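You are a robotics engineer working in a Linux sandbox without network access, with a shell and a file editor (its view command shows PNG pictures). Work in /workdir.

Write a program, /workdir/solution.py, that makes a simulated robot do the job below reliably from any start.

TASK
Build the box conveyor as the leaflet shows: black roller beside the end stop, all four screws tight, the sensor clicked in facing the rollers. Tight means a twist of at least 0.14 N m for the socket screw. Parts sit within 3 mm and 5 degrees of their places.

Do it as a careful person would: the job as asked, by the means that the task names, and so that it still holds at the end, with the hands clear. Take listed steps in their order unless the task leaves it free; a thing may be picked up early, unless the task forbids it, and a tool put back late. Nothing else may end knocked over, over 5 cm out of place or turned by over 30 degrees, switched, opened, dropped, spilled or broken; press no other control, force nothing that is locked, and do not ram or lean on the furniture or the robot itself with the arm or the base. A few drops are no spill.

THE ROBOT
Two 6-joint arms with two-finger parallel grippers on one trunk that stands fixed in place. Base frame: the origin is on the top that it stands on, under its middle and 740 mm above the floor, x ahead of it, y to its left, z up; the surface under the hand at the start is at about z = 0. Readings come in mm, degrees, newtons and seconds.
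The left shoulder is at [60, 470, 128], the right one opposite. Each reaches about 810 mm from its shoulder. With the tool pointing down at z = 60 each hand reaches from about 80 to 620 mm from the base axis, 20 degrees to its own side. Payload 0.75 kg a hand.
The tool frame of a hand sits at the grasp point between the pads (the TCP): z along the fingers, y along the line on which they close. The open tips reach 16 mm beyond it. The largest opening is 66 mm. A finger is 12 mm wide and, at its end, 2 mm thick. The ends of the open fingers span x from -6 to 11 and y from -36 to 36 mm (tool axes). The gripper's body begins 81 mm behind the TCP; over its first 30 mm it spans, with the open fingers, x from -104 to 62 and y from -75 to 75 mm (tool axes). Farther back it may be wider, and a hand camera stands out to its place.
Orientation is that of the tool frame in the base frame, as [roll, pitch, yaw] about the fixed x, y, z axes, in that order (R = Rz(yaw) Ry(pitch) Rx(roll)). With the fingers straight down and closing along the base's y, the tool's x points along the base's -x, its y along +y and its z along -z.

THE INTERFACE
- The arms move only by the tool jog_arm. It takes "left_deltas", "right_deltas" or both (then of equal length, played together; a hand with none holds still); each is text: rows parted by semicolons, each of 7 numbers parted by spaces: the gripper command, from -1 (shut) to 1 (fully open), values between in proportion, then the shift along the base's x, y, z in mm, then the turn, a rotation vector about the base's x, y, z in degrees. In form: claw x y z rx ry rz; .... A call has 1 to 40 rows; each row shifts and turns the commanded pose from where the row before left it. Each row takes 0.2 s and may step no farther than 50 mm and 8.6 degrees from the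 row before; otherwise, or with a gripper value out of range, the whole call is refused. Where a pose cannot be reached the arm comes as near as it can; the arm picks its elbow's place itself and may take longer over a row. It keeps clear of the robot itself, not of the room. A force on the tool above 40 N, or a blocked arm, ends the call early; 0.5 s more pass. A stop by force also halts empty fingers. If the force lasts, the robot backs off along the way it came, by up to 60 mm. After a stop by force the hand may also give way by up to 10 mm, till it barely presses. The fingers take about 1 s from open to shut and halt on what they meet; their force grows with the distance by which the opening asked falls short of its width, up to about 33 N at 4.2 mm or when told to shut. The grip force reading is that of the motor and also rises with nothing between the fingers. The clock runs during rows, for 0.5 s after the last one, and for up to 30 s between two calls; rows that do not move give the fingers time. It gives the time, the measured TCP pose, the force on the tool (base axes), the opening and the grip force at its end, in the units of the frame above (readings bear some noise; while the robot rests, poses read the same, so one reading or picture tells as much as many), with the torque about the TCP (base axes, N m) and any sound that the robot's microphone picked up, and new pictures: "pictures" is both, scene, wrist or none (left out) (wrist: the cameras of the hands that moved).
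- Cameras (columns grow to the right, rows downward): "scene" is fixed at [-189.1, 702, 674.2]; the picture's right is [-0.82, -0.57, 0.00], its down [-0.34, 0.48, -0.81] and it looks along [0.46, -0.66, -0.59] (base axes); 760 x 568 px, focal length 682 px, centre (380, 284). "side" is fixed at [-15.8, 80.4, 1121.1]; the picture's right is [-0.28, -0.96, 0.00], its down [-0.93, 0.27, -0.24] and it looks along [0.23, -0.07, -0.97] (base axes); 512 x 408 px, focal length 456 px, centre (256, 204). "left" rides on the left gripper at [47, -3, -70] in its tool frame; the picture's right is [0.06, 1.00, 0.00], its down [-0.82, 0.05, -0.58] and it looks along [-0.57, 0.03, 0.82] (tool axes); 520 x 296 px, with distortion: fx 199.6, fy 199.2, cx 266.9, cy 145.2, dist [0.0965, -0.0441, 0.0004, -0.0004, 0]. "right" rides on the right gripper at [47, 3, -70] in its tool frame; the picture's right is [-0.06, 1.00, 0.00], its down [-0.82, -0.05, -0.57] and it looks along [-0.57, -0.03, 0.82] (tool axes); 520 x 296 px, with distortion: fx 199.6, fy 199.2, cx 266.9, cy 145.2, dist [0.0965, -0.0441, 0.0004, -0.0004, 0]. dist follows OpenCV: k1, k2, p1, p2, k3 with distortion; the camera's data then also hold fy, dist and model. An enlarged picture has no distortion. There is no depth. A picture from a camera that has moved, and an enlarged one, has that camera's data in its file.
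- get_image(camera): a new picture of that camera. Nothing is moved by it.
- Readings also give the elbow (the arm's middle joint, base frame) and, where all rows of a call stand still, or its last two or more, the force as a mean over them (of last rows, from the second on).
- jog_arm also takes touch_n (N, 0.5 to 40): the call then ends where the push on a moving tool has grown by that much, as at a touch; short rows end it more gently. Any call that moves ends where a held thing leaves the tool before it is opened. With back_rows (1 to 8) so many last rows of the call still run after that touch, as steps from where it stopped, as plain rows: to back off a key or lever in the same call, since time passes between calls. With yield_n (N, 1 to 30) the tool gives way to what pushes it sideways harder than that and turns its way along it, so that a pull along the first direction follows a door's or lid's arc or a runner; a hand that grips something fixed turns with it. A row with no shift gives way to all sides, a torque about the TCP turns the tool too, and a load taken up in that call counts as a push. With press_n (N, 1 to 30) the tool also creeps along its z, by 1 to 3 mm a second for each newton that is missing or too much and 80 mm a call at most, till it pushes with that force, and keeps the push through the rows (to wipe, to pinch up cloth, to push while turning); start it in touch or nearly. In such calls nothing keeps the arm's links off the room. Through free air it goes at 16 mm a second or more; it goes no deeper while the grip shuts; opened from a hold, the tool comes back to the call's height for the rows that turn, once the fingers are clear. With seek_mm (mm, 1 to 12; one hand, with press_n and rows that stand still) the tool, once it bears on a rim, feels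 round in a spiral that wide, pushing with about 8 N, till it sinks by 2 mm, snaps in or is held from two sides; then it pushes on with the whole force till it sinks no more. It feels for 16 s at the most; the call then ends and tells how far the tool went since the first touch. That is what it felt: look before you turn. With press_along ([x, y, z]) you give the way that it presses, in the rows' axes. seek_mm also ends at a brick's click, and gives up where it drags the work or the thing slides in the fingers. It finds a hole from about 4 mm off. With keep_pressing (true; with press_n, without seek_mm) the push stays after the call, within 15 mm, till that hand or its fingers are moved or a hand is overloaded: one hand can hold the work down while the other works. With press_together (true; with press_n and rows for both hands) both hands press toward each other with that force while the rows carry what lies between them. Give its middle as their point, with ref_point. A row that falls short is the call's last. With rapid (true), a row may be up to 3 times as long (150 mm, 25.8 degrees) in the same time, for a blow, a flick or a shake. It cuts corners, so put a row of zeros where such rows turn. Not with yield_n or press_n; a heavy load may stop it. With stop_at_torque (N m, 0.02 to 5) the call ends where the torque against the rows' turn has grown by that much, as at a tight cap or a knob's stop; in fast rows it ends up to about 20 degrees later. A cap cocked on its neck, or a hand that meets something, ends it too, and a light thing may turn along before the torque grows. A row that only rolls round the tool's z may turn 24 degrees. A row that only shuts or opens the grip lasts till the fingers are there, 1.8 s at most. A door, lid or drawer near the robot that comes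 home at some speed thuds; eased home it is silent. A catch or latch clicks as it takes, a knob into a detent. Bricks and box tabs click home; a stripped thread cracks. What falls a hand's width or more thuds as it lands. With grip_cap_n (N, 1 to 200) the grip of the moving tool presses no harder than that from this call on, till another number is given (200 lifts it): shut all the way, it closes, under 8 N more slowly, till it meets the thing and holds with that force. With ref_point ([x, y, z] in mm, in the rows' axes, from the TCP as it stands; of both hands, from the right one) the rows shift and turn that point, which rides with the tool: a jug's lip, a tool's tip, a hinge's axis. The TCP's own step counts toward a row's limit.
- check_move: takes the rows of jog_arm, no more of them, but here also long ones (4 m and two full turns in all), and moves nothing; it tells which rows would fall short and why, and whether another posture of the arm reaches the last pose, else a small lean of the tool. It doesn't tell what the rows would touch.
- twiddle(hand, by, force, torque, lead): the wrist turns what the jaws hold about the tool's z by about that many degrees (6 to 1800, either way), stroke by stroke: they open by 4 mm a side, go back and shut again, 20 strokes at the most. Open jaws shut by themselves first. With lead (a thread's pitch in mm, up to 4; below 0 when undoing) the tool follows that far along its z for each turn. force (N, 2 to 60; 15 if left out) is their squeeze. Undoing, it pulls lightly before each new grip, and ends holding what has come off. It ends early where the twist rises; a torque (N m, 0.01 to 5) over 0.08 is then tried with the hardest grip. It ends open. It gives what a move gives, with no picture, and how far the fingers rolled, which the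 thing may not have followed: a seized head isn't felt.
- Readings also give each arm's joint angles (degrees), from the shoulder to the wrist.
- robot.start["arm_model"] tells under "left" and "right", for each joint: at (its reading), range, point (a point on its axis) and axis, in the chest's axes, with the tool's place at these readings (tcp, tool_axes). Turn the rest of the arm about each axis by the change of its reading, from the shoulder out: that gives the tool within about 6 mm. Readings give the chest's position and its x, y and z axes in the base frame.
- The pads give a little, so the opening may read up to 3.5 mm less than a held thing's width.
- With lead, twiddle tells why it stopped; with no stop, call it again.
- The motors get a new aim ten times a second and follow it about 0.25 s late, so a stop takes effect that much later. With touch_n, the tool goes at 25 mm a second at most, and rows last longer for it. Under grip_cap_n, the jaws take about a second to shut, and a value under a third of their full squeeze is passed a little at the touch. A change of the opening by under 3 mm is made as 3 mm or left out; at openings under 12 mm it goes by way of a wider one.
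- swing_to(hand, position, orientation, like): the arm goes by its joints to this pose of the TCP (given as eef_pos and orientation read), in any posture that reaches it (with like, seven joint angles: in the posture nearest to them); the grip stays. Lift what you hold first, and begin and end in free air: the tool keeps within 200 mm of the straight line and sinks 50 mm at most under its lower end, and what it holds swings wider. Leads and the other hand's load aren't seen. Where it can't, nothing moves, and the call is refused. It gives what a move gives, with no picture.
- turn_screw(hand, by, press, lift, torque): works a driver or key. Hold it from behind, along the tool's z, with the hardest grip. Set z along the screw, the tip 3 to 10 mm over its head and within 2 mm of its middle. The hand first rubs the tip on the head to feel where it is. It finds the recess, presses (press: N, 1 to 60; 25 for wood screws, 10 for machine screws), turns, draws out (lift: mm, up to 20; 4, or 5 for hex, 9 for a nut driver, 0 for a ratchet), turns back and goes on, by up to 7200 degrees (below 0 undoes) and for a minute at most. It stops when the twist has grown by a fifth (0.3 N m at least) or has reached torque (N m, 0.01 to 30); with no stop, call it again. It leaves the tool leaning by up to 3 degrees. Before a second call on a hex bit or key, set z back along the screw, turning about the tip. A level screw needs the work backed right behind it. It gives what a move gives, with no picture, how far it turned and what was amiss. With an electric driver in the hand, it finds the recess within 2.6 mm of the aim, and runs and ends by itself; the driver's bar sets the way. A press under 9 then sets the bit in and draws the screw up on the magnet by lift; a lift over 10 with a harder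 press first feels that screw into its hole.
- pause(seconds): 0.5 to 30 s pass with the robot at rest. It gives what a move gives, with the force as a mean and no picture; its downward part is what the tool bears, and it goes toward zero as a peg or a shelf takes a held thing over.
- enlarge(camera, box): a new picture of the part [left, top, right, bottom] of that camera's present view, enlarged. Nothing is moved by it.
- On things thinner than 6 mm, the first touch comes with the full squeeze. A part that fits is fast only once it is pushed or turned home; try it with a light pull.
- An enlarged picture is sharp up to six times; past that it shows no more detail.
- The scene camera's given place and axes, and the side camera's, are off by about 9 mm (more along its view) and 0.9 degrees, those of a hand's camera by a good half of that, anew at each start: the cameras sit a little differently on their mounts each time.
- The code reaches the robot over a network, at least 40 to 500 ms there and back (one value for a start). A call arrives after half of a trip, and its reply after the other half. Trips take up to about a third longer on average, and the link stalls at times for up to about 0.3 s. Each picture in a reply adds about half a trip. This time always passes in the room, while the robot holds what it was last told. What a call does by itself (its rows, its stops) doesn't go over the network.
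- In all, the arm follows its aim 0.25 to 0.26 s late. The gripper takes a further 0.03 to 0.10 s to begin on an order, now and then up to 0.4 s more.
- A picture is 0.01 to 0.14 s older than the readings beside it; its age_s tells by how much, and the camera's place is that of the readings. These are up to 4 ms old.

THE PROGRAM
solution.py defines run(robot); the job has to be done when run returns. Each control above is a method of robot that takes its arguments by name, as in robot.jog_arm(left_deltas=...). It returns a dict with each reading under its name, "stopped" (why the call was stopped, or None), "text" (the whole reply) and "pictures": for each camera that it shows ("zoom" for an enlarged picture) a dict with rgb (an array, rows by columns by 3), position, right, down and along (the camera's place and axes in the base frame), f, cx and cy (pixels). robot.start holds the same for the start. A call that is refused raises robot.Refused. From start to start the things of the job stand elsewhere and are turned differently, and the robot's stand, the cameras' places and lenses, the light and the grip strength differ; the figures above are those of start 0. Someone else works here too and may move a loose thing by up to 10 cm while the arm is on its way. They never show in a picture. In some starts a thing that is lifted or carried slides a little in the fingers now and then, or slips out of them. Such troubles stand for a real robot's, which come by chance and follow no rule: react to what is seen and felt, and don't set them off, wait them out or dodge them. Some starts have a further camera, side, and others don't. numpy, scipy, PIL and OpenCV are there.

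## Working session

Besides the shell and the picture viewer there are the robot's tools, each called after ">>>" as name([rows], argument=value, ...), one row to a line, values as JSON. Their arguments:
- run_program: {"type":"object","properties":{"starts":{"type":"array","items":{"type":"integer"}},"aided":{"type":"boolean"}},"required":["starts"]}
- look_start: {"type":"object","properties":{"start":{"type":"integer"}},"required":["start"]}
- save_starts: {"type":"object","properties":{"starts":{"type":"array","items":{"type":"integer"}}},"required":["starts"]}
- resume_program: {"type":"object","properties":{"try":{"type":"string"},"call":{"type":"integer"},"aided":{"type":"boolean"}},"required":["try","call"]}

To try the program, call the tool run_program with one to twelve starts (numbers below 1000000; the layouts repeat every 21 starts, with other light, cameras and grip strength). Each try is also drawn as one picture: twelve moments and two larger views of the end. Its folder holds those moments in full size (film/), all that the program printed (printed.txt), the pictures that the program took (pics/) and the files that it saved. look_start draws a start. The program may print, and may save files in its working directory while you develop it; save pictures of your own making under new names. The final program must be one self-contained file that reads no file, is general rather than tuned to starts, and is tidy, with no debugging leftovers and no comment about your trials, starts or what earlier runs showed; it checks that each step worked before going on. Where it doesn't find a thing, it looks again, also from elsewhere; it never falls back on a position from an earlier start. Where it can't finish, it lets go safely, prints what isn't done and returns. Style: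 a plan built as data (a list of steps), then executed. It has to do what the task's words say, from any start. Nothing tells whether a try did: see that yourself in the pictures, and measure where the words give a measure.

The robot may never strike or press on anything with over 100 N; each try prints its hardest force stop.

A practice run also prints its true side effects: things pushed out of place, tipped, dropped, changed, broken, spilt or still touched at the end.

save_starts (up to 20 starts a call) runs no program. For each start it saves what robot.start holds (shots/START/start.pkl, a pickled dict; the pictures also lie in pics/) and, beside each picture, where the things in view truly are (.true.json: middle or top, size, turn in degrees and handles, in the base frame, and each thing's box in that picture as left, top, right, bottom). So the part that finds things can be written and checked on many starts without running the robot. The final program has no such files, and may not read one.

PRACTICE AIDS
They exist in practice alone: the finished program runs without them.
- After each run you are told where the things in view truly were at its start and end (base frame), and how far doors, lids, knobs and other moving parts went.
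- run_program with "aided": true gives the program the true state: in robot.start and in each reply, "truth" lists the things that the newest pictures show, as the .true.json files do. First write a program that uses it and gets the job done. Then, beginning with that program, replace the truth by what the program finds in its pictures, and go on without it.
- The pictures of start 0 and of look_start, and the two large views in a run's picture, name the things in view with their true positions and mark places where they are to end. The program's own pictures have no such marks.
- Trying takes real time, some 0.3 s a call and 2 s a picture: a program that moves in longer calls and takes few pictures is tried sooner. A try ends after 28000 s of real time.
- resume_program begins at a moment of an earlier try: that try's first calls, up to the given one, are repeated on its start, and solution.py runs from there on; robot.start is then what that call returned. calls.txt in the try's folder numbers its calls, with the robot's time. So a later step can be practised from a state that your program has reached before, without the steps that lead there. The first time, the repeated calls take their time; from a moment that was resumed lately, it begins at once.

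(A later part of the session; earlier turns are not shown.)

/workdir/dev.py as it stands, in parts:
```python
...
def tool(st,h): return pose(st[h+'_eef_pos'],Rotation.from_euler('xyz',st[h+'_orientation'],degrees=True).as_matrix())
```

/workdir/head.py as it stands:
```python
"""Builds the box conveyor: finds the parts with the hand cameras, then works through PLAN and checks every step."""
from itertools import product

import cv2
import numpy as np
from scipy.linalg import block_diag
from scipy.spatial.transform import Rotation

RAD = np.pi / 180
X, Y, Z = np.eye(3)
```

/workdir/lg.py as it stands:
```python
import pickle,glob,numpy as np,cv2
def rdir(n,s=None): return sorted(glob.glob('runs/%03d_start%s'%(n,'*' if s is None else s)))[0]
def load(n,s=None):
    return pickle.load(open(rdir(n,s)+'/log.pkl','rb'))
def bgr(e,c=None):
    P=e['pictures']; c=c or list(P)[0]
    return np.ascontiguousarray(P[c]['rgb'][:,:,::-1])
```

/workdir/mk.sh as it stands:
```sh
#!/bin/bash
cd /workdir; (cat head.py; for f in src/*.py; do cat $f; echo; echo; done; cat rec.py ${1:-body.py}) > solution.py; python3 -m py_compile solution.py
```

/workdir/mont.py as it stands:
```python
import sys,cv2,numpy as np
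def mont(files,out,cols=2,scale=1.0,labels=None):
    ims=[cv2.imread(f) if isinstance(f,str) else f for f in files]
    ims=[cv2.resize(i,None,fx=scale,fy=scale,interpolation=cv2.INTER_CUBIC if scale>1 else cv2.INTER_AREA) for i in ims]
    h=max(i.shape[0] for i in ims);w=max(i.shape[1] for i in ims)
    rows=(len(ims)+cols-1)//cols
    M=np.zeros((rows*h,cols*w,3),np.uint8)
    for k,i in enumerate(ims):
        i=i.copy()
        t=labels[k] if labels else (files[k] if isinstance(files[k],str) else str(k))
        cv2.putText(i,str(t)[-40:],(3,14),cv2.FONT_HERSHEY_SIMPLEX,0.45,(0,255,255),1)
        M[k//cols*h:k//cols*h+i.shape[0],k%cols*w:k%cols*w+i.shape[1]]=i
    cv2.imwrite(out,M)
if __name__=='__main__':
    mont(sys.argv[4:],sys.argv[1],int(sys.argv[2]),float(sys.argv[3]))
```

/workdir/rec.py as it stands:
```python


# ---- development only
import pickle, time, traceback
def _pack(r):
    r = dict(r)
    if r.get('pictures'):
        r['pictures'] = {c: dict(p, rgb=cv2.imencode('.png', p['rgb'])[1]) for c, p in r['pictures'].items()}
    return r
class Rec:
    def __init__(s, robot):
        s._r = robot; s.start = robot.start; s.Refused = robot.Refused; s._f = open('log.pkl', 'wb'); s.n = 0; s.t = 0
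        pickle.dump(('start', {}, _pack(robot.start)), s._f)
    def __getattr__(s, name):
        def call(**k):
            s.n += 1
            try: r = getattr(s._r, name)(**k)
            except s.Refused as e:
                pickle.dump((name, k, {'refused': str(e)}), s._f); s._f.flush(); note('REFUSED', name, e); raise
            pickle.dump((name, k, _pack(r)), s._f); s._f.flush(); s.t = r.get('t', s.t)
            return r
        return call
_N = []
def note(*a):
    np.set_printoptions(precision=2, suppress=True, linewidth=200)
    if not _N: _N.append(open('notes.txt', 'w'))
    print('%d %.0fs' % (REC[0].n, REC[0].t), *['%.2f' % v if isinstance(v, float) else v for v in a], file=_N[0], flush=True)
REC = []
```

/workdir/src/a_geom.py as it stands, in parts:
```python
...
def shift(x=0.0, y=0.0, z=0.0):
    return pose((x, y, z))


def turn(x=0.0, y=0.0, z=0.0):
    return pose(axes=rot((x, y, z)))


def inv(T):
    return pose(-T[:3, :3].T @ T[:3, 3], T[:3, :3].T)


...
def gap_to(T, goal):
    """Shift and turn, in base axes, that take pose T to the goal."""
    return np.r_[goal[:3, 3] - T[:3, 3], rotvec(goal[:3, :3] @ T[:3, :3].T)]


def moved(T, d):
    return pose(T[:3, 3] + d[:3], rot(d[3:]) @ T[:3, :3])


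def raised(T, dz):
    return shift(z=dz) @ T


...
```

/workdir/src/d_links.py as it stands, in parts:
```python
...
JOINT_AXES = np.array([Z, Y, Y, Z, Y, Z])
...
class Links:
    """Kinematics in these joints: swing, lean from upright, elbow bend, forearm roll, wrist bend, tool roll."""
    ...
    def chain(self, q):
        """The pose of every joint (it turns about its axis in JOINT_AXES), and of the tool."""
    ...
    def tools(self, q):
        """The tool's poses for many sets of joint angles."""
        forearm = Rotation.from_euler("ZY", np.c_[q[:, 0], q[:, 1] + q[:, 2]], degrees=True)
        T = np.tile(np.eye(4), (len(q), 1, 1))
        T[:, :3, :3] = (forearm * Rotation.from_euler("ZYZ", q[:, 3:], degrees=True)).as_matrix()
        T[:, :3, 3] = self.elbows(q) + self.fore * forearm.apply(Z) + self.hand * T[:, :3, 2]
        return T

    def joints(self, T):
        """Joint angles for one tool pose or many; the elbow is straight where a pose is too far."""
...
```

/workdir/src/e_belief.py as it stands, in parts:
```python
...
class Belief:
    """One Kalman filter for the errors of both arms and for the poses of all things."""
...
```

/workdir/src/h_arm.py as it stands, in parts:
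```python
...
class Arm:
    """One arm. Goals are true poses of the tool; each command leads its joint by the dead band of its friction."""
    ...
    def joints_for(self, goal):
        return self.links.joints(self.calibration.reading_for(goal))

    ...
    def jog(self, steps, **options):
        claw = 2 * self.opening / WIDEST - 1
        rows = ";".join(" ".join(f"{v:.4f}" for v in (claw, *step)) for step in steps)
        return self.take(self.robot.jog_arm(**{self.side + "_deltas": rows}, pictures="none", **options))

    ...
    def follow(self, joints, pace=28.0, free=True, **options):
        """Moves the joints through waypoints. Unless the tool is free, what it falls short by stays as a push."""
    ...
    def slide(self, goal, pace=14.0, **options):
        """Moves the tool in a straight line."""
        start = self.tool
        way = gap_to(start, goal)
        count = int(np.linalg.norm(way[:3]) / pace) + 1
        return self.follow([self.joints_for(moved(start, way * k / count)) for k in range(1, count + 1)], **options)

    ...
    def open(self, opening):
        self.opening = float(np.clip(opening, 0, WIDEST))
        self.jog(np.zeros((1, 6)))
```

```bash
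cd /workdir && sed -n 1,24p runs/011_start0/notes.txt | cut -c1-150; sed -n 11,22p runs/011_start5/notes.txt | cut -c1-150; cat > lg2.py <<'E'
import pickle,glob,cv2
def rdir(n,s): return '/workdir/runs/%03d_start%d'%(n,s)
def _un(r):
    if r.get('pictures'): r['pictures']={c:dict(p,rgb=cv2.imdecode(p['rgb'],cv2.IMREAD_UNCHANGED)) for c,p in r['pictures'].items()}
    return r
def calls(n,s,unpack=True):
    f=open(rdir(n,s)+'/log.pkl','rb')
    while True:
        try: name,k,r=pickle.load(f)
        except EOFError: return
        yield name,k,(_un(r) if unpack else r)
E
python3 - <<'E'
from lg2 import *
from mont import mont
C=list(calls(11,13))
mont([r['pictures']['zoom']['rgb'][:,:,::-1] for n,k,r in C if n=='enlarge' and k['box'][0]==0],'v/a.png',4,.75)
E
```

```text
3 4s left 0 [-51.45  26.61  57.49  -0.05  96.31 -51.46] [-0.3 -0.3  2.4 -0.3 -0.3  0. ]
6 8s left 1 [ -51.81   36.79   46.22   10.17  103.26 -119.65] [-0.6  -0.4   1.   -1.79  0.35  0.34]
8 14s left 2 [-51.29  36.86  43.48   4.07 110.28  28.91] [  3.    -2.9  -12.3   -0.9   -1.76  -0.99]
10 16s left 3 [-67.62  14.09  79.32   0.1   87.49  12.58] [-1.5   2.9   7.8  -0.87 -0.25  0.2 ]
12 20s left 4 [-56.82  21.69  70.37 -15.24  99.63 -57.77] [-0.6   0.4   2.2  -1.51  0.9   0.34]
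14 24s left 5 [ -67.18    9.46   82.7     1.08   88.21 -146.62] [ 1.3   0.2  -3.8  -0.76  0.85  0.61]
16 28s left 6 [-16.3   -9.04 101.34  -0.42  87.86 -96.49] [-0.6   2.1  -3.4   0.36 -0.27 -0.2 ]
18 32s left 7 [-11.96   4.25  92.61  -4.84 103.99 -12.52] [-0.7  -2.1   3.7   0.28 -1.4  -0.31]
20 36s left 8 [-15.29  -9.48 101.69  -1.2   88.21  64.56] [ 2.   -0.4  -3.5   1.04 -0.73 -0.19]
22 40s left 9 [-12.17   8.4   85.74   0.78  87.04 -11.81] [-2.7  -0.8   5.7  -1.   -1.    0.41]
24 44s    (0, 0, 0) [ 0.3  1.6 -1.9  0.   0.4 -0. ] [ 0.33  0.    0.36 -0.33 -0.13  0.38]
25 45s    (0, 0, 0) [ 0.   0.4 -0.9  0.3 -0.  -0. ] [-0.06  0.12  0.01  0.18  0.11 -0.08]
26 46s    (0, 0, 0) [ 0.2 -0.7  2.  -0.  -0.3  0.3] [-0.16 -0.05 -0.32  0.24  0.19 -0.5 ]
27 47s    (0, 0, -20) [ 0.7 -1.3 -1.2 -0.3 -0.  -0.2] [ 0.06  0.16  0.01 -0.18 -0.42  0.3 ]
28 48s    (0, 0, -20) [-0.2 -0.5  1.8 -0.1 -0.3 -0.1] [-0.16 -0.19 -0.09  0.18  0.02 -0.1 ]
29 50s    (0, 0, -20) [-0.6  0.7 -0.7  0.2  0.3  0.1] [ 0.05  0.08  0.03 -0.12  0.23 -0.02]
30 51s    (2, 1, -5) [ 0.6 -0.1 -0.1  0.   0.1  0.1] [ 0.1   0.12 -0.15 -0.08  0.09  0.02]
31 52s    (2, 1, -5) [-0.6  0.6  1.3  0.   0.1  0.1] [ 0.02 -0.17 -0.02 -0.08  0.25 -0.06]
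32 53s    (2, 1, -5) [-0.8 -0.2 -1.4  0.   0.1  0.1] [-0.07  0.04  0.22 -0.08 -0.2  -0.15]
33 54s    (-1.5, -2, 0) [-0.6  0.9  0.5 -0.   0.1 -0.4] [ 0.05 -0.18  0.15 -0.08  0.09  0.47]
34 55s    (-1.5, -2, 0) [-0.5  0.6  0.3  0.   0.1  0.1] [ 0.03 -0.12  0.1  -0.08  0.07 -0.05]
35 56s    (-1.5, -2, 0) [-0.6 -0.  -0.7  0.1  0.2  0.1] [-0.02  0.09  0.01 -0.1   0.1  -0.1 ]
36 58s    (0, 0, -25) [ 0.7 -1.4  0.6 -0.3 -0.2  0.2] [-0.03  0.02 -0.14 -0.02 -0.23 -0.22]
37 59s    (0, 0, -25) [-0.5  0.1  2.  -0.1 -0.  -0.3] [-0.02 -0.23 -0.07 -0.06  0.23  0.3 ]
24 43s    (0, 0, 0) [ 0.7  0.5  0.8 -0.2 -0.1  0.1] [ 0.14 -0.16  0.07 -0.04 -0.12  0.05]
25 44s    (0, 0, 0) [-1.   0.6  0.1  0.3 -0.   0.1] [-0.15 -0.05  0.05  0.18  0.24 -0.28]
26 45s    (0, 0, 0) [-0.7 -0.  -1.3  0.2  0.4  0.1] [ 0.02  0.22 -0.05 -0.2   0.23 -0.05]
27 46s    (0, 0, -20) [ 1.4 -0.2 -0.4 -0.3 -0.3  0. ] [ 0.11 -0.07  0.17  0.06 -0.52  0.1 ]
28 48s    (0, 0, -20) [ 0.8  0.7  0.6  0.  -0.1 -0.2] [ 0.11 -0.08 -0.01  0.08  0.03  0.29]
29 48s    (0, 0, -20) [-0.1  0.5  0.5  0.1  0.  -0.2] [ 0.   -0.05 -0.02  0.06  0.16  0.19]
30 50s    (2, 1, -5) [-0.2 -0.3  0.1  0.5 -0.   0.3] [-0.2   0.27 -0.39  0.31  0.52 -0.58]
31 51s    (-1.5, -2, 0) [-0.7 -0.4  0.7 -0.1  0.3 -0.2] [ 0.04  0.01 -0.16 -0.31  0.24  0.31]
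32 52s    (-1.5, -2, 0) [ 0.4  0.2 -0.6 -0.2 -0.1  0.3] [ 0.08 -0.1   0.26 -0.04 -0.38 -0.21]
33 53s    (-1.5, -2, 0) [-0.   0.2 -0.2  0.  -0.2 -0.2] [-0.06 -0.1   0.17  0.16 -0.2   0.1 ]
34 54s    (0, 0, -25) [ 0.7 -0.3 -0.7  0.1  0.  -0.2] [ 0.02  0.21 -0.15  0.06  0.02  0.21]
35 55s    (0, 0, -25) [-0.4 -0.   1.   0.   0.1  0.1] [-0.01 -0.06 -0.11 -0.08  0.24 -0.08]
```

View /workdir/v/a.png

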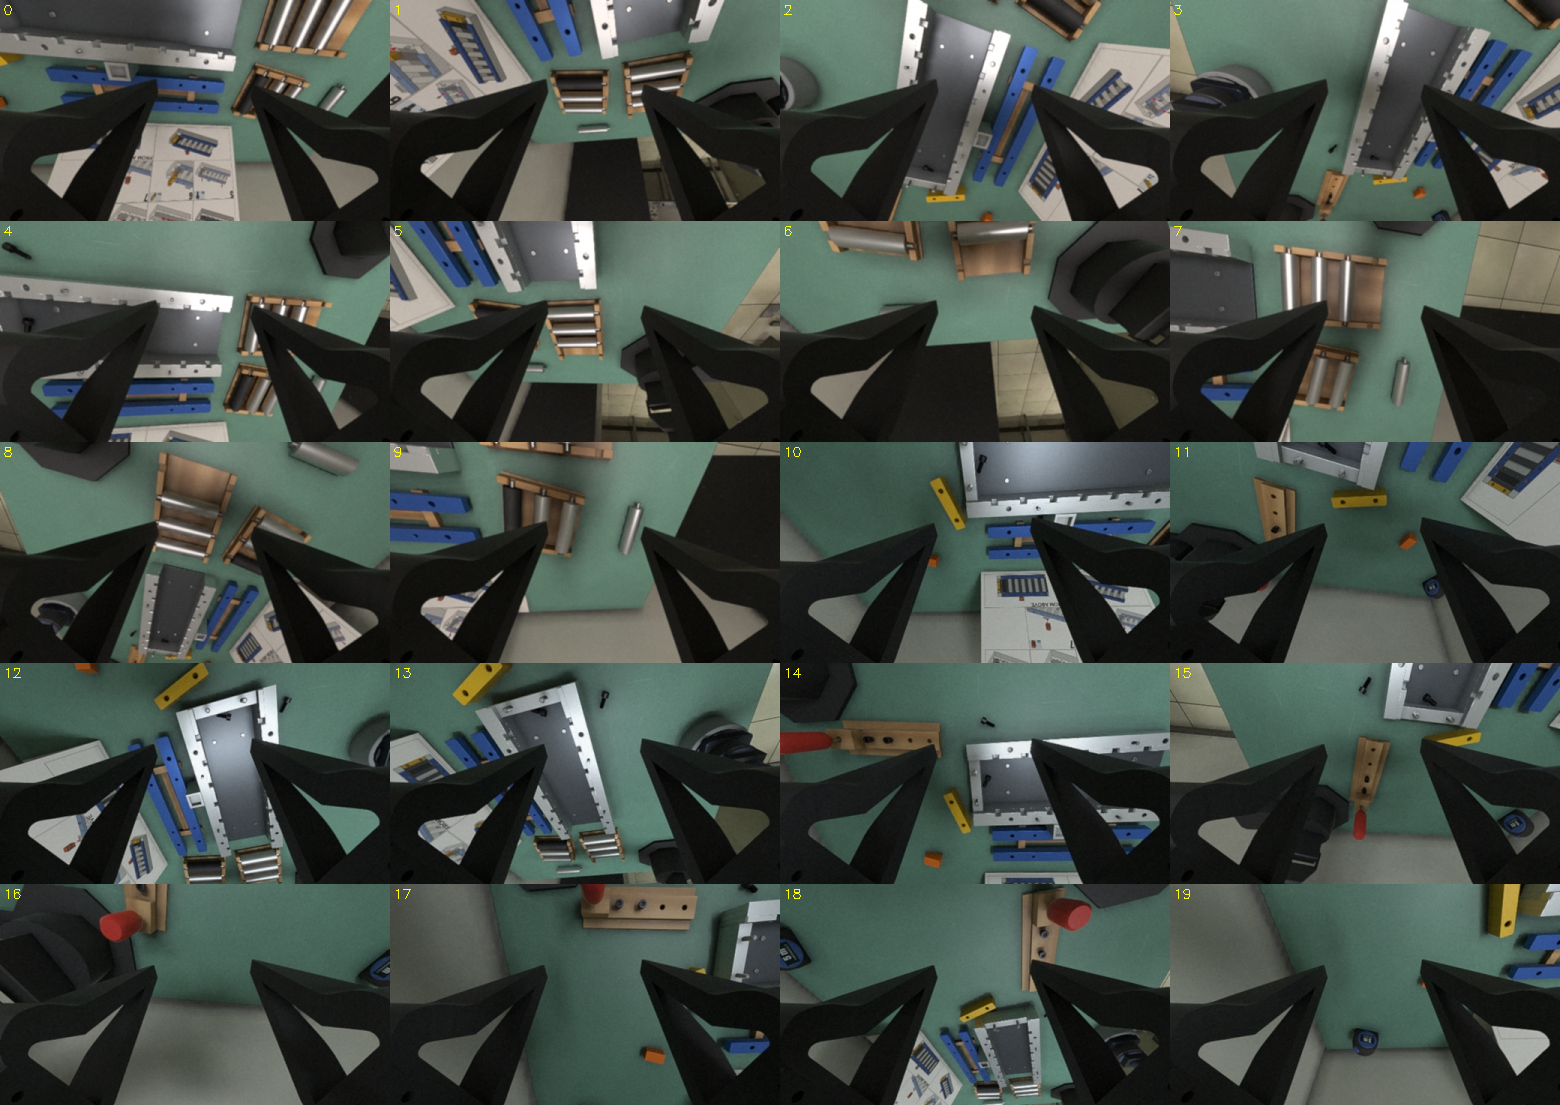

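```bash
cd /workdir && cat > t.py <<'E'
from dev import *
from lg2 import calls
import sys
for st,h in ((0,'left'),(5,'right')):
    C=list(calls(11,st,False)); s=C[0][2]
    K=Links(s['arm_model'][h],np.array(s['chest position'])); T=tool(s,h); q0=K.joints(T); c0=q0
    for i,(n,k,r) in enumerate(C):
        if n=='jog_arm' and h+'_deltas' in k:
            rows=[np.array(x.split(),float) for x in k[h+'_deltas'].split(';')]
            for x in rows: T=moved(T,x[1:])
            c=K.joints(T); q=K.joints(tool(r,h))
            if len(rows)<8: print(i,len(rows),'dc',c-c0,'dq',q-q0,'lead',c-q)
            c0,q0=c,q
    print()
E
python3 t.py
```

```text
2 2 dc [-0.24  1.55 -1.38 -0.   -0.42 -0.  ] dq [-0.01  0.8  -0.94  0.03 -0.15 -0.01] lead [-0.23  0.74 -0.44 -0.03 -0.28  0.01]
9 6 dc [-16.61 -23.61  35.55  -3.96 -22.63 -17.23] dq [-16.32 -22.77  35.85  -3.97 -22.78 -16.33] lead [-0.74 -1.31  0.96  1.01 -1.27 -0.67]
24 2 dc [ 0.78 -2.09 -0.22 -0.73 -0.16  0.95] dq [ 0.15 -0.1  -0.58 -0.4  -0.02  0.21] lead [ 0.36 -0.88 -0.45 -0.37 -0.41  0.36]
25 2 dc [ 0.33  0.    1.06 -0.32 -0.12  0.38] dq [ 0.39 -0.12  0.35 -0.51 -0.24  0.46] lead [ 0.3  -0.76  0.25 -0.19 -0.3   0.28]
26 2 dc [-0.36  2.13 -0.01  0.45  0.52 -0.01] dq [ 0.1   0.17  0.33 -0.06 -0.08  0.41] lead [-0.15  1.19 -0.09  0.32  0.29 -0.14]
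27 2 dc [-0.16  0.64  2.63  0.25 -3.85 -0.87] dq [-0.21  0.49  2.6   0.42 -3.03 -0.79] lead [-0.1   1.34 -0.06  0.14 -0.52 -0.22]
28 1 dc [ 0.36  0.16 -0.   -0.45 -0.42  0.66] dq [ 0.21  0.35  0.1  -0.37 -0.44  0.39] lead [ 0.05  1.15 -0.17  0.06 -0.5   0.05]
29 2 dc [-0.45 -2.17 -0.79  0.45 -0.03  0.  ] dq [-0.21 -0.27 -0.12  0.31 -0.21 -0.07] lead [-0.2  -0.75 -0.83  0.2  -0.31  0.13]
30 2 dc [ 0.66  2.35  1.32 -0.39 -0.62  0.29] dq [ 0.27  0.24  0.77 -0.04 -0.73  0.27] lead [ 0.2   1.36 -0.29 -0.14 -0.21  0.14]
31 2 dc [ 0.1   0.13 -0.85 -0.   -0.   -0.  ] dq [ 0.08  0.3  -0.13 -0.   -0.16  0.08] lead [ 0.22  1.19 -1.01 -0.14 -0.04  0.06]
32 2 dc [ 0.   -2.16 -0.01 -0.    0.64  0.  ] dq [ 0.09 -0.21 -0.24 -0.    0.45  0.09] lead [ 0.13 -0.75 -0.78 -0.15  0.15 -0.03]
33 2 dc [-0.71  2.16 -0.01  0.   -0.54 -0.85] dq [-0.46  0.35 -0.11  0.   -0.24 -0.96] lead [-0.12  1.06 -0.68 -0.14 -0.15  0.08]
34 2 dc [ 0.35 -2.18  0.85 -0.   -0.    0.83] dq [ 0.01 -0.06  0.05 -0.    0.01  0.51] lead [ 0.21 -1.05  0.12 -0.15 -0.17  0.4 ]
35 1 dc [ 0.03 -0.12  0.1  -0.    0.    0.  ] dq [ 0.05 -0.21  0.09  0.02 -0.02  0.05] lead [ 0.2  -0.96  0.13 -0.17 -0.15  0.35]
36 3 dc [-0.    3.33  3.23 -0.1  -4.37  0.  ] dq [ 0.01  1.34  3.36 -0.08 -4.14  0.13] lead [ 0.18  1.04  0.01 -0.19 -0.38  0.22]
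37 2 dc [-0.    0.01 -0.84  0.   -0.24 -0.59] dq [-0.01  0.25 -0.07  0.04 -0.46 -0.52] lead [ 0.19  0.79 -0.77 -0.23 -0.16  0.16]
38 2 dc [ 0.   -2.2  -0.1  -0.01  0.63  0.67] dq [ 0.02 -0.31 -0.14  0.02  0.31  0.52] lead [ 0.17 -1.1  -0.72 -0.25  0.16  0.31]

45 6 dc [ 16.63 -23.85  35.87   4.02 -22.69  17.33] dq [ 16.41 -22.76  35.6    3.85 -22.48  16.33] lead [ 0.79 -1.64  1.48 -0.96 -1.29  0.7 ]
60 2 dc [-0.46 -2.21 -0.01  0.77 -0.52 -0.84] dq [-0.11 -0.03 -0.35  0.82 -0.38 -0.33] lead [-0.22 -1.24 -0.38  0.2  -0.52 -0.23]
61 2 dc [-0.05 -0.2   1.1   0.   -0.12 -0.15] dq [-0.02 -0.67  0.66  0.04 -0.71 -0.03] lead [-0.25 -0.77  0.07  0.16  0.07 -0.34]
62 2 dc [-0.03  2.48 -0.96 -0.    0.99  0.  ] dq [ 0.01  0.81 -0.24 -0.02  0.79  0.11] lead [-0.29  0.89 -0.65  0.17  0.26 -0.46]
63 3 dc [-0.04  0.34  3.65  0.   -4.25 -0.23] dq [-0.04  0.43  2.64  0.02 -3.43 -0.05] lead [-0.3   0.81  0.36  0.15 -0.56 -0.64]
64 2 dc [-0.   -2.05  0.27 -0.35 -0.42 -0.19] dq [-0.05 -0.11  0.37  0.   -0.76 -0.45] lead [-0.25 -1.13  0.26 -0.2  -0.23 -0.38]
65 2 dc [ 0.35  2.05 -0.79 -0.11  0.74  0.63] dq [ 0.16 -0.    0.04 -0.43  0.02  0.26] lead [-0.07  0.92 -0.57  0.12  0.49 -0.01]
66 1 dc [-0.56  0.64  0.    0.59 -0.84 -0.49] dq [-0.43  0.73  0.02  0.45 -0.17 -0.03] lead [-0.2   0.83 -0.59  0.26 -0.18 -0.48]
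67 2 dc [ 0.46 -2.07 -0.02 -0.38 -0.28 -0.01] dq [ 0.22 -0.08 -0.24  0.   -0.18 -0.18] lead [ 0.04 -1.16 -0.37 -0.12 -0.28 -0.3 ]
68 2 dc [-0.35 -0.    0.96 -0.13  0.   -0.  ] dq [-0.21 -0.31  0.56 -0.02 -0.39 -0.31] lead [-0.11 -0.85  0.03 -0.23  0.11  0.  ]
69 1 dc [ 0.45 -0.16  0.33 -0.1   0.52  0.73] dq [ 0.32 -0.07  0.19 -0.39  0.22  0.51] lead [ 0.03 -0.94  0.18  0.06  0.42  0.23]
70 3 dc [-0.46  3.17  3.36  0.55 -4.96 -0.5 ] dq [-0.18  1.32  3.32  0.44 -4.19  0.11] lead [-0.25  0.91  0.22  0.17 -0.35 -0.38]
71 2 dc [-0.   -2.13 -0.01 -0.4  -0.38 -0.24] dq [-0.04 -0.27  0.22 -0.04 -0.73 -0.53] lead [-0.21 -0.94 -0.01 -0.19 -0.   -0.1 ]
```

```bash
cd /workdir && cat > body.py <<'E'
def down(yaw, pitch=0.0):
    return turn(z=yaw) @ turn(y=180 + pitch)
def run(robot):
    robot = Rec(robot); REC.append(robot); B = Belief()
    a = Arm(robot, 'left', B)
    a.follow([a.joints_for(shift(300, 150, 170) @ down(0))]); a.jog(np.zeros((3, 6)))
    c = a.q.copy(); q0 = a.q.copy()
    def go(dc, n, still=0):
        nonlocal c
        P = a.links.tools(np.linspace(c, c + dc, n + 1)); c = c + dc
        a.jog([gap_to(p, q) for p, q in zip(P, P[1:])] + [np.zeros(6)] * still)
        return a.q - q0
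    E = np.eye(6)
    go(-E[1] * 1.5, 8)
    for name, dc, n, still in (('lean1', E[1] * 2.4, 1, 0), ('lean3', E[1] * 2.4, 3, 0), ('lean8', E[1] * 2.4, 8, 0), ('lean1s', E[1] * 2.4, 1, 4),
                               ('swing1', E[0] * .6, 1, 0), ('swing4', E[0] * .6, 4, 0), ('roll1', E[5] * .8, 1, 0), ('roll4', E[5] * .8, 4, 0), ('bend1', E[2] * 1.2, 1, 0), ('bend4', E[2] * 1.2, 4, 0)):
        for k in range(6):
            r = go(dc * (-1) ** k, n, still)
            note(name, r, go(dc * 0, 2) - r if k >= 4 else '')
E
./mk.sh
```

```text
(no output)
```

>>> run_program(starts=[0])

```text
start 0: the program ran to its end; ended at 113 s after 83 calls; force stops 0; side effects: none; picture: runs/012_start0/film.png
truly, at the start (base frame, mm): steel roller middle [296.0, 390.0, 14.0], turned 140.0 degrees; steel roller middle [126.0, 277.0, 22.0], turned -57.0 degrees; steel roller middle [152.0, 236.0, 22.0], turned -57.0 degrees; steel roller middle [178.0, 196.0, 22.0], turned -57.0 degrees; steel roller middle [430.0, 322.0, 18.0], turned -44.0 degrees; steel roller middle [426.0, 233.0, 22.0], turned -91.0 degrees; brake roller middle [426.0, 185.0, 22.0], turned -91.0 degrees; guide rail middle [253.0, -51.0, 13.0], turned -86.0 degrees; guide rail middle [423.0, -235.0, 17.0], turned 97.0 degrees; end stop middle [352.0, -367.0, 16.0], turned -165.0 degrees; socket screw middle [107.0, -245.0, 5.0], turned -143.0 degrees; socket screw middle [242.0, -274.0, 5.0], turned -145.0 degrees; socket screw middle [258.0, -453.0, 18.0], turned -94.0 degrees; socket screw middle [255.0, -491.0, 18.0], turned -94.0 degrees; box sensor middle [395.0, -466.0, 11.0], turned -73.0 degrees; rail rest middle [414.0, -91.0, 6.0], turned -93.0 degrees
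truly, at the end (base frame, mm): steel roller middle [296.0, 390.0, 14.0], turned 140.0 degrees; steel roller middle [126.0, 277.0, 22.0], turned -57.0 degrees; steel roller middle [152.0, 236.0, 22.0], turned -57.0 degrees; steel roller middle [178.0, 196.0, 22.0], turned -57.0 degrees; steel roller middle [430.0, 322.0, 18.0], turned -44.0 degrees; steel roller middle [426.0, 233.0, 22.0], turned -91.0 degrees; brake roller middle [426.0, 185.0, 22.0], turned -91.0 degrees; guide rail middle [253.0, -51.0, 13.0], turned -86.0 degrees; guide rail middle [423.0, -235.0, 17.0], turned 97.0 degrees; end stop middle [352.0, -367.0, 16.0], turned -165.0 degrees; socket screw middle [107.0, -245.0, 5.0], turned -143.0 degrees; socket screw middle [242.0, -274.0, 5.0], turned -145.0 degrees; socket screw middle [258.0, -453.0, 18.0], turned -94.0 degrees; socket screw middle [255.0, -491.0, 18.0], turned -94.0 degrees; box sensor middle [395.0, -466.0, 11.0], turned -73.0 degrees; roller rest middle [426.0, 233.0, 14.0], turned -91.0 degrees
```

```bash
cd /workdir && cut -d' ' -f3- runs/012_start0/notes.txt
```

```text
lean1 [-0.11 -0.92 -0.02 -0.08  0.   -0.09] 
lean1 [-0.21 -1.   -0.08  0.    0.07 -0.21] 
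lean1 [-0.23 -0.72 -0.05 -0.04  0.06 -0.22] 
lean1 [-0.28 -0.82 -0.04 -0.02 -0.   -0.17] 
lean1 [-0.23 -0.79 -0.   -0.1  -0.01 -0.21] [-0.03  0.    0.13  0.06 -0.05  0.06]
lean1 [-0.31 -1.12  0.11  0.02 -0.13 -0.21] [ 0.06 -0.24  0.05 -0.04 -0.03  0.06]
lean3 [-0.27 -0.74  0.18 -0.04 -0.16 -0.17] 
lean3 [-0.27 -0.94 -0.   -0.04  0.22 -0.16] 
lean3 [-0.24 -0.86  0.05 -0.08 -0.13 -0.12] 
lean3 [-0.3  -1.13  0.01 -0.06  0.04 -0.19] 
lean3 [-0.22 -0.8   0.02 -0.1  -0.01 -0.1 ] [-0.02  0.05 -0.    0.06  0.04 -0.03]
lean3 [-0.26 -0.75 -0.22 -0.06  0.38 -0.15] [-0.03 -0.42  0.1   0.08 -0.24 -0.04]
lean8 [-0.3  -0.78 -0.1  -0.02  0.01 -0.2 ] 
lean8 [-0.29 -0.97 -0.09 -0.08  0.12 -0.17] 
lean8 [-0.24 -0.58 -0.05 -0.1  -0.17 -0.12] 
lean8 [-0.28 -0.99 -0.09 -0.08  0.14 -0.16] 
lean8 [-0.28 -0.73  0.01 -0.1  -0.08 -0.16] [-0.   -0.02  0.07  0.   -0.05 -0.  ]
lean8 [-0.29 -0.75 -0.19 -0.06  0.36 -0.18] [-0.01 -0.08  0.01  0.02 -0.07 -0.01]
lean1s [-0.24 -0.73 -0.14 -0.08 -0.07 -0.13] 
lean1s [-0.28 -1.11 -0.16 -0.1  -0.04 -0.16] 
lean1s [-0.31 -0.88 -0.09 -0.08  0.03 -0.19] 
lean1s [-0.29 -1.3  -0.06 -0.1   0.06 -0.17] 
lean1s [-0.29 -0.92  0.1  -0.08 -0.11 -0.18] [-0.01 -0.    0.06  0.   -0.06 -0.01]
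lean1s [-0.24 -1.02 -0.02 -0.08  0.11 -0.12] [ 0.   -0.09  0.03  0.02 -0.08 -0.  ]
swing1 [ 0.45 -1.27  0.04 -0.05  0.01  0.06] 
swing1 [ 0.1  -1.32 -0.03 -0.1   0.05 -0.28] 
swing1 [ 0.24 -1.42  0.06 -0.1   0.06 -0.13] 
swing1 [ 0.03 -1.33 -0.08 -0.1   0.11 -0.25] 
swing1 [ 0.37 -1.46  0.07 -0.08 -0.06 -0.01] [ 0.05 -0.   -0.04  0.    0.04 -0.05]
swing1 [ 0.02 -1.41 -0.12 -0.08  0.09 -0.16] [ 0.01 -0.06  0.02 -0.06 -0.04  0.02]
swing4 [ 0.22 -1.52 -0.07 -0.14  0.07 -0.25] 
swing4 [-0.06 -1.56 -0.08 -0.12 -0.03 -0.34] 
swing4 [ 0.25 -1.56 -0.07 -0.12 -0.03 -0.12] 
swing4 [-0.   -1.58 -0.11 -0.12  0.03 -0.27] 
swing4 [ 0.18 -1.69  0.06 -0.1  -0.17 -0.19] [ 0.   -0.   -0.02  0.    0.02 -0.  ]
swing4 [-0.04 -1.68 -0.01 -0.14  0.17 -0.21] [-0.06  0.01 -0.05  0.    0.04 -0.06]
roll1 [-0.11 -1.75  0.01 -0.14  0.09  0.52] 
roll1 [-0.13 -1.74 -0.03 -0.13  0.11  0.  ] 
roll1 [-0.11 -1.73 -0.04 -0.13  0.11  0.22] 
roll1 [-0.11 -1.77 -0.02 -0.16 -0.09 -0.17] 
roll1 [-0.12 -1.77 -0.06 -0.17 -0.05  0.01] [-0.01 -0.02 -0.02 -0.01  0.03  0.29]
roll1 [-0.14 -1.79 -0.09 -0.16  0.   -0.2 ] [-0.02  0.   -0.02  0.    0.02 -0.02]
roll4 [-0.24 -1.81 -0.14 -0.1   0.01  0.29] 
roll4 [-0.22 -1.87 -0.1  -0.14 -0.05 -0.18] 
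roll4 [-0.21 -1.87 -0.12 -0.15 -0.03  0.23] 
roll4 [-0.22 -1.9  -0.08 -0.14 -0.04 -0.08] 
roll4 [-0.21 -1.9  -0.1  -0.15 -0.02  0.22] [ 0.01 -0.02 -0.03 -0.    0.05  0.01]
roll4 [-0.22 -1.91 -0.18 -0.14  0.07 -0.08] [ 0.02 -0.04  0.02 -0.06 -0.06  0.03]
bend1 [-0.21 -1.94  0.7  -0.18 -0.   -0.08] 
bend1 [-0.22 -1.97  0.24 -0.12  0.08 -0.09] 
bend1 [-0.21 -1.97  0.41 -0.16  0.17 -0.08] 
bend1 [-0.22 -1.99  0.16 -0.12  0.17 -0.09] 
bend1 [-0.18 -1.96  0.6  -0.16 -0.02 -0.05] [ 0.    0.05 -0.01 -0.02  0.1   0.01]
bend1 [-0.2  -1.97  0.37 -0.14  0.08 -0.07] [ 0.04 -0.01 -0.08 -0.06  0.01  0.05]
bend4 [-0.19 -2.02  1.   -0.2  -0.08 -0.06] 
bend4 [-0.18 -2.01  0.27 -0.12  0.09 -0.05] 
bend4 [-0.22 -1.99  0.76 -0.18 -0.   -0.08] 
bend4 [-0.16 -2.03  0.23 -0.2   0.2  -0.03] 
bend4 [-0.16 -2.06  0.75 -0.25 -0.01 -0.02] [-0.03  0.02  0.02  0.06  0.05 -0.03]
bend4 [-0.16 -2.07  0.15 -0.19  0.18 -0.02] [ 0.01  0.04 -0.13 -0.    0.09  0.01]
```

```bash
cd /workdir && cat > t.py <<'E'
from dev import *
from lg2 import calls
import matplotlib; matplotlib.use('Agg'); import matplotlib.pyplot as plt
E
python3 -c "import matplotlib" 2>&1; cat plot.py | head -20; cat > t.py <<'E'
from dev import *
from lg2 import calls
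def jac(K,q):
    fr,t=K.chain(q); ax=np.einsum("jab,jb->ja",fr[:,:3,:3],JOINT_AXES); return np.vstack([np.cross(ax,t[:3,3]-fr[:,:3,3]).T/1000,ax.T])
h='left'; C=list(calls(12,0,False)); s=C[0][2]
K=Links(s['arm_model'][h],np.array(s['chest position'])); T=tool(s,h); R=[]
for i,(n,k,r) in enumerate(C[1:]):
    rows=[np.array(x.split(),float) for x in k[h+'_deltas'].split(';')]
    for x in rows: T=moved(T,x[1:])
    c=K.joints(T); q=K.joints(tool(r,h)); tau=jac(K,q).T@np.r_[r[h+'_ft_force'],r[h+'_wrist_torque']]
    R.append((c-q,tau))
    if 3<=i<30 or 35<=i<43 or 51<=i<59 or 67<=i<75: print(i,len(rows),'lead',c-q,'tau',tau,'ja',np.array(r[h+'_joint angles'])[[0,1,3,4,5,6]])
E
python3 t.py
```

```text
Traceback (most recent call last):
  File "<string>", line 1, in <module>
    import matplotlib
ModuleNotFoundError: No module named 'matplotlib'
import cv2,numpy as np
def plot(series,w=600,h=200,title=''):
    im=np.full((h,w,3),255,np.uint8); a=np.concatenate([np.ravel(s) for s in series]); lo,hi=np.nanmin(a),np.nanmax(a)+1e-9
    for k,s in enumerate(series):
        p=np.c_[np.linspace(5,w-5,len(s)),h-5-(np.array(s)-lo)/(hi-lo)*(h-10)].astype(np.int32); c=[(200,0,0),(0,0,220),(0,150,0),(0,140,255)][k%4]
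        cv2.polylines(im,[p],False,c,1,cv2.LINE_AA)
        for q in p: cv2.circle(im,tuple(int(v) for v in q),1,c,-1)
    cv2.putText(im,'%s [%.2f, %.2f]'%(title,lo,hi),(30,12),0,.45,(0,0,0)); return im
3 1 lead [-0.18  1.3  -0.22  0.06 -0.01 -0.23] tau [ 0.08 -1.81 -1.77  0.03  0.06  0.02] ja [53.1  7.1 90.8  0.1 81.1 53. ]
4 1 lead [-0.08 -0.98 -0.21 -0.01 -0.07 -0.13] tau [ 0.17  1.47 -1.07  0.18 -1.55  0.03] ja [53.2  7.  90.8  0.1 81.  53.1]
5 1 lead [-0.06  1.11 -0.19  0.02 -0.07 -0.1 ] tau [ 0.53 -0.57  0.69  0.18  0.72 -0.  ] ja [53.2  7.4 90.8  0.1 81.  53.1]
6 1 lead [-0.01 -1.15 -0.25  0.01 -0.   -0.16] tau [-0.16  1.88 -0.03 -0.   -1.3  -0.01] ja [53.3  7.3 90.8  0.1 81.  53.1]
7 1 lead [-0.05  1.17 -0.24  0.08 -0.   -0.11] tau [ 0.3  -2.49 -2.45  0.08 -0.19 -0.  ] ja [53.2  7.3 90.9  0.2 81.  53.1]
8 2 lead [-0.03  1.17 -0.37  0.02  0.05 -0.17] tau [-0.23 -2.06 -1.96 -0.14 -0.07 -0.01] ja [53.2  7.3 90.9  0.2 81.  53.1]
9 1 lead [ 0.02 -0.86 -0.4  -0.03  0.13 -0.13] tau [ 0.05  1.2  -1.97  0.12 -2.23  0.03] ja [53.3  7.  91.   0.1 80.9 53.1]
10 2 lead [-0.04 -0.62 -0.45  0.01  0.16 -0.19] tau [ 0.37  0.15 -3.9   0.25 -2.72  0.02] ja [53.3  6.7 91.   0.1 80.9 53.1]
11 3 lead [-0.01  1.12 -0.42  0.02  0.15 -0.16] tau [ 0.3  -0.49  1.72  0.11  1.51 -0.02] ja [53.2  7.3 91.   0.2 80.9 53.1]
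12 3 lead [-0.02 -1.04 -0.29  0.03 -0.22 -0.17] tau [ 0.1   3.47  2.71  0.2  -0.19  0.03] ja [53.3  7.2 90.8  0.1 81.2 53.1]
13 3 lead [-0.05  1.24 -0.3   0.06  0.12 -0.2 ] tau [-0.08 -1.41 -0.81 -0.04  0.29 -0.02] ja [53.2  7.2 90.9  0.2 80.8 53.1]
14 3 lead [ 0.01 -0.85 -0.3   0.05 -0.05 -0.14] tau [-0.11  1.47 -0.88  0.02 -1.23 -0.03] ja [53.3  6.9 90.9  0.1 81.  53.1]
15 3 lead [-0.06  1.19 -0.26  0.08  0.   -0.22] tau [ 0.23 -1.28 -0.74  0.1   0.4  -0.01] ja [53.2  7.3 90.9  0.2 81.  53.1]
16 2 lead [-0.04  1.14 -0.26  0.02 -0.04 -0.19] tau [-0.16 -1.33 -0.48 -0.07  0.58  0.01] ja [53.2  7.3 90.9  0.2 81.  53.1]
17 3 lead [-0.03 -1.23 -0.07  0.05 -0.39 -0.18] tau [-0.07  3.22  2.35  0.03 -0.35 -0.02] ja [53.3  7.3 90.7  0.1 81.3 53.1]
18 2 lead [-0.   -0.81 -0.17 -0.03 -0.15 -0.15] tau [-0.23  1.34 -1.81 -0.07 -1.69 -0.01] ja [53.3  6.9 90.7  0.1 81.2 53.1]
19 8 lead [ 0.02  1.16 -0.15 -0.   -0.02 -0.12] tau [ 0.35 -1.6  -1.06  0.17  0.42  0.01] ja [53.3  7.3 90.8  0.2 81.  53.1]
20 8 lead [-0.01 -1.01 -0.2   0.07 -0.12 -0.16] tau [ 0.19  1.63 -1.06  0.19 -1.67  0.  ] ja [53.3  7.1 90.8  0.1 81.1 53.1]
21 8 lead [-0.04  0.96 -0.19  0.08  0.16 -0.2 ] tau [ 0.28 -0.79  0.33  0.12  0.6  -0.02] ja [53.3  7.5 90.8  0.2 80.9 53.1]
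22 8 lead [-0.01 -0.99 -0.2   0.07 -0.14 -0.17] tau [ 0.28  1.61 -0.52  0.21 -1.33 -0.01] ja [53.3  7.1 90.8  0.1 81.1 53.1]
23 8 lead [-0.01  1.11 -0.25  0.08  0.07 -0.17] tau [-0.03 -1.57 -0.78 -0.02  0.38  0.04] ja [53.3  7.4 90.8  0.2 80.9 53.1]
24 2 lead [-0.01  1.13 -0.32  0.08  0.12 -0.16] tau [ 0.24 -1.23 -0.04  0.1   0.75 -0.02] ja [53.3  7.4 90.9  0.2 80.9 53.1]
25 8 lead [-0.   -1.23 -0.1   0.05 -0.37 -0.15] tau [-0.4   3.13  2.4  -0.09 -0.27  0.03] ja [53.3  7.3 90.7  0.2 81.3 53.1]
26 2 lead [ 0.01 -1.15 -0.11  0.03 -0.3  -0.14] tau [-0.3   2.71  1.84 -0.1  -0.46 -0.02] ja [53.3  7.3 90.7  0.2 81.3 53.1]
27 5 lead [-0.04  1.11 -0.1   0.06  0.06 -0.2 ] tau [ 0.23 -2.28 -2.26  0.11 -0.05 -0.01] ja [53.2  7.4 90.7  0.2 81.  53.1]
28 5 lead [-0.01 -0.87 -0.13  0.09  0.03 -0.17] tau [ 0.39  1.32 -1.77  0.33 -2.15  0.04] ja [53.3  7.  90.7  0.2 81.  53.1]
29 5 lead [ 0.03  1.27 -0.15  0.06 -0.04 -0.13] tau [ 0.14 -1.81 -1.57  0.02  0.14 -0.  ] ja [53.3  7.2 90.8  0.2 81.  53.1]
35 1 lead [-0.14 -0.71 -0.33  0.03 -0.01 -0.4 ] tau [-0.31  0.86 -1.81 -0.1  -1.6  -0.03] ja [52.6  6.8 90.9  0.2 81.1 52.9]
36 1 lead [-0.39 -0.66 -0.26  0.09 -0.05 -0.05] tau [ 0.3   0.63 -2.84  0.24 -2.11  0.03] ja [52.9  6.7 90.9  0.2 81.  53.2]
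37 1 lead [ 0.06 -0.56 -0.34  0.09 -0.06 -0.2 ] tau [-0.28  1.51 -1.26 -0.07 -1.63 -0.01] ja [52.7  6.7 90.9  0.2 81.  53. ]
38 1 lead [-0.32 -0.65 -0.21  0.09 -0.11 -0.08] tau [ 0.45  1.61  0.52  0.26 -0.54  0.  ] ja [52.9  6.7 90.9  0.2 81.  53.2]
39 1 lead [-0.06 -0.53 -0.36  0.07  0.05 -0.32] tau [-0.26  0.98 -1.03 -0.08 -1.31  0.  ] ja [52.6  6.7 90.9  0.2 81.  53. ]
40 2 lead [-0.11 -0.53 -0.32  0.07  0.02 -0.27] tau [-0.22  1.32 -0.19 -0.04 -1.01  0.02] ja [52.6  6.6 90.8  0.2 81.  53. ]
41 1 lead [-0.31 -0.57 -0.17  0.07 -0.09 -0.17] tau [ 0.25  1.04 -0.04  0.22 -0.49  0.06] ja [52.9  6.6 90.8  0.2 81.1 53.1]
42 2 lead [-0.32 -0.51 -0.19  0.13 -0.05 -0.19] tau [ 0.66  1.15 -0.41  0.39 -0.85  0.03] ja [53.   6.6 90.8  0.2 81.  53.1]
51 1 lead [-0.17 -0.22 -0.3   0.12 -0.09 -0.04] tau [ 0.46  0.47 -1.18  0.3  -0.82 -0.01] ja [53.1  6.4 90.8  0.2 81.1 52.4]
52 1 lead [-0.16 -0.24 -0.26  0.11 -0.11 -0.33] tau [ 0.49  0.88 -0.91  0.32 -0.81  0.05] ja [53.1  6.3 90.8  0.2 81.1 52.9]
53 1 lead [-0.17 -0.25 -0.25  0.11 -0.12  0.26] tau [ 0.4   0.83 -0.87  0.26 -0.74 -0.02] ja [53.1  6.3 90.8  0.2 81.1 52.7]
54 1 lead [-0.18 -0.21 -0.27  0.15  0.08 -0.16] tau [ 0.21  0.42 -1.99  0.17 -1.34  0.06] ja [53.1  6.3 90.8  0.2 80.9 53.1]
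55 1 lead [-0.16 -0.21 -0.23  0.14  0.04  0.46] tau [ 0.49  0.71 -0.07  0.31 -0.65 -0.04] ja [53.1  6.3 90.8  0.2 80.9 52.9]
56 2 lead [-0.15 -0.19 -0.21  0.15  0.01  0.17] tau [ 0.29  0.85 -0.09  0.18 -0.71  0.02] ja [53.1  6.3 90.8  0.2 80.9 52.7]
57 1 lead [-0.15 -0.19 -0.2   0.15 -0.01 -0.13] tau [ 0.03  1.19  0.02  0.04 -0.85  0.03] ja [53.1  6.3 90.8  0.2 80.9 53.1]
58 2 lead [-0.13 -0.19 -0.17  0.15 -0.03 -0.11] tau [ 0.3   0.56 -0.17  0.2  -0.64  0.01] ja [53.1  6.3 90.8  0.2 81.  53.1]
67 1 lead [-0.08 -0.06  0.22  0.17  0.01 -0.26] tau [-0.05 -0.91 -3.6  -0.05 -2.05 -0.  ] ja [53.2  6.1 91.6  0.3 81.  53. ]
68 1 lead [-0.08 -0.   -0.53  0.11 -0.08 -0.24] tau [-0.12  1.83  3.48 -0.02  1.19 -0.01] ja [53.2  6.1 91.1  0.3 81.1 53. ]
69 1 lead [-0.08 -0.03  0.51  0.15 -0.17 -0.25] tau [ 0.   -1.21 -3.71 -0.07 -2.29 -0.04] ja [53.2  6.1 91.3  0.3 81.2 53. ]
70 1 lead [-0.08  0.01 -0.45  0.11 -0.17 -0.24] tau [0.12 2.2  3.88 0.16 1.47 0.01] ja [53.2  6.1 91.   0.3 81.2 53. ]
71 1 lead [-0.11 -0.04  0.32  0.15  0.02 -0.28] tau [-0.13 -1.63 -3.52 -0.1  -1.84 -0.04] ja [53.2  6.1 91.5  0.3 81.  53. ]
72 2 lead [-0.12 -0.08  0.33  0.17 -0.07 -0.29] tau [-0.13 -1.03 -3.28 -0.13 -1.98 -0.02] ja [53.2  6.1 91.5  0.3 81.  53. ]
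73 1 lead [-0.09 -0.   -0.66  0.13 -0.09 -0.26] tau [-0.11  2.4   3.82  0.05  1.13  0.02] ja [53.2  6.1 91.3  0.3 81.  53. ]
74 2 lead [-0.13  0.01 -0.58  0.19 -0.1  -0.31] tau [ 0.06  2.02  3.29  0.13  0.99 -0.01] ja [53.2  6.1 91.2  0.3 81.1 53. ]
```

```bash
cd /workdir && cat > body.py <<'E'
def down(yaw, pitch=0.0):
    return turn(z=yaw) @ turn(y=180 + pitch)
W = np.array([0.12, 1.0, 0.35, 0, 0, 0])
def jac(K, q):
    fr, t = K.chain(q); ax = np.einsum("jab,jb->ja", fr[:, :3, :3], JOINT_AXES)
    return np.vstack([np.cross(ax, t[:3, 3] - fr[:, :3, 3]).T * RAD, ax.T])
def nudge(a, e, n=2, model=True):
    J = jac(a.links, a.q); M = np.linalg.inv(J)[:, :3]; lead = a.lead.clip(-W, W); d = np.zeros(3)
    for _ in range(200):
        c = lead + M @ d
        d += 0.5 * (e - J[:3] @ (c - c.clip(-W, W)))
    if not model: d = e
    q = a.q.copy(); a.jog([np.r_[d / n, 0, 0, 0]] * n)
    a.lead = (lead + M @ d - (a.q - q)).clip(-W, W)
def run(robot):
    robot = Rec(robot); REC.append(robot); B = Belief(); rng = np.random.default_rng(1)
    a = Arm(robot, 'left', B); out = []
    for trial in range(24):
        mode = trial % 3
        if mode == 0: G = shift(rng.uniform(250, 350), rng.uniform(60, 180), 150) @ down(rng.uniform(-90, 60), rng.choice([0, 0, 25]))
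        a.follow([a.joints_for(raised(G, 35))]); a.slide(raised(G, 12)); a.slide(raised(G, 4)); R = [gap_to(a.tool, raised(G, 4))]
        for i in range(3):
            e = gap_to(a.tool, G)[:3]; e[2] = -0.7
            if mode == 0: nudge(a, e, 1)
            if mode == 1: nudge(a, e, 3)
            if mode == 2: nudge(a, e, 1, False)
            R.append(gap_to(a.tool, G))
        for i in range(2):
            e = gap_to(a.tool, G)[:3]; e[2] = -5; nudge(a, e, (1, 3, 1)[mode], mode < 2); R.append(gap_to(a.tool, G))
        note(mode, ' '.join('%5.1f%5.1f |' % tuple(r[:2]) for r in R), R[0][2:], R[-1][2:]); out.append(R)
    out = np.array(out)
    for m in range(3): print(m, np.sqrt((out[m::3, :, :2] ** 2).sum(2).mean(0)).round(2))
E
./mk.sh
```

```text
(no output)
```

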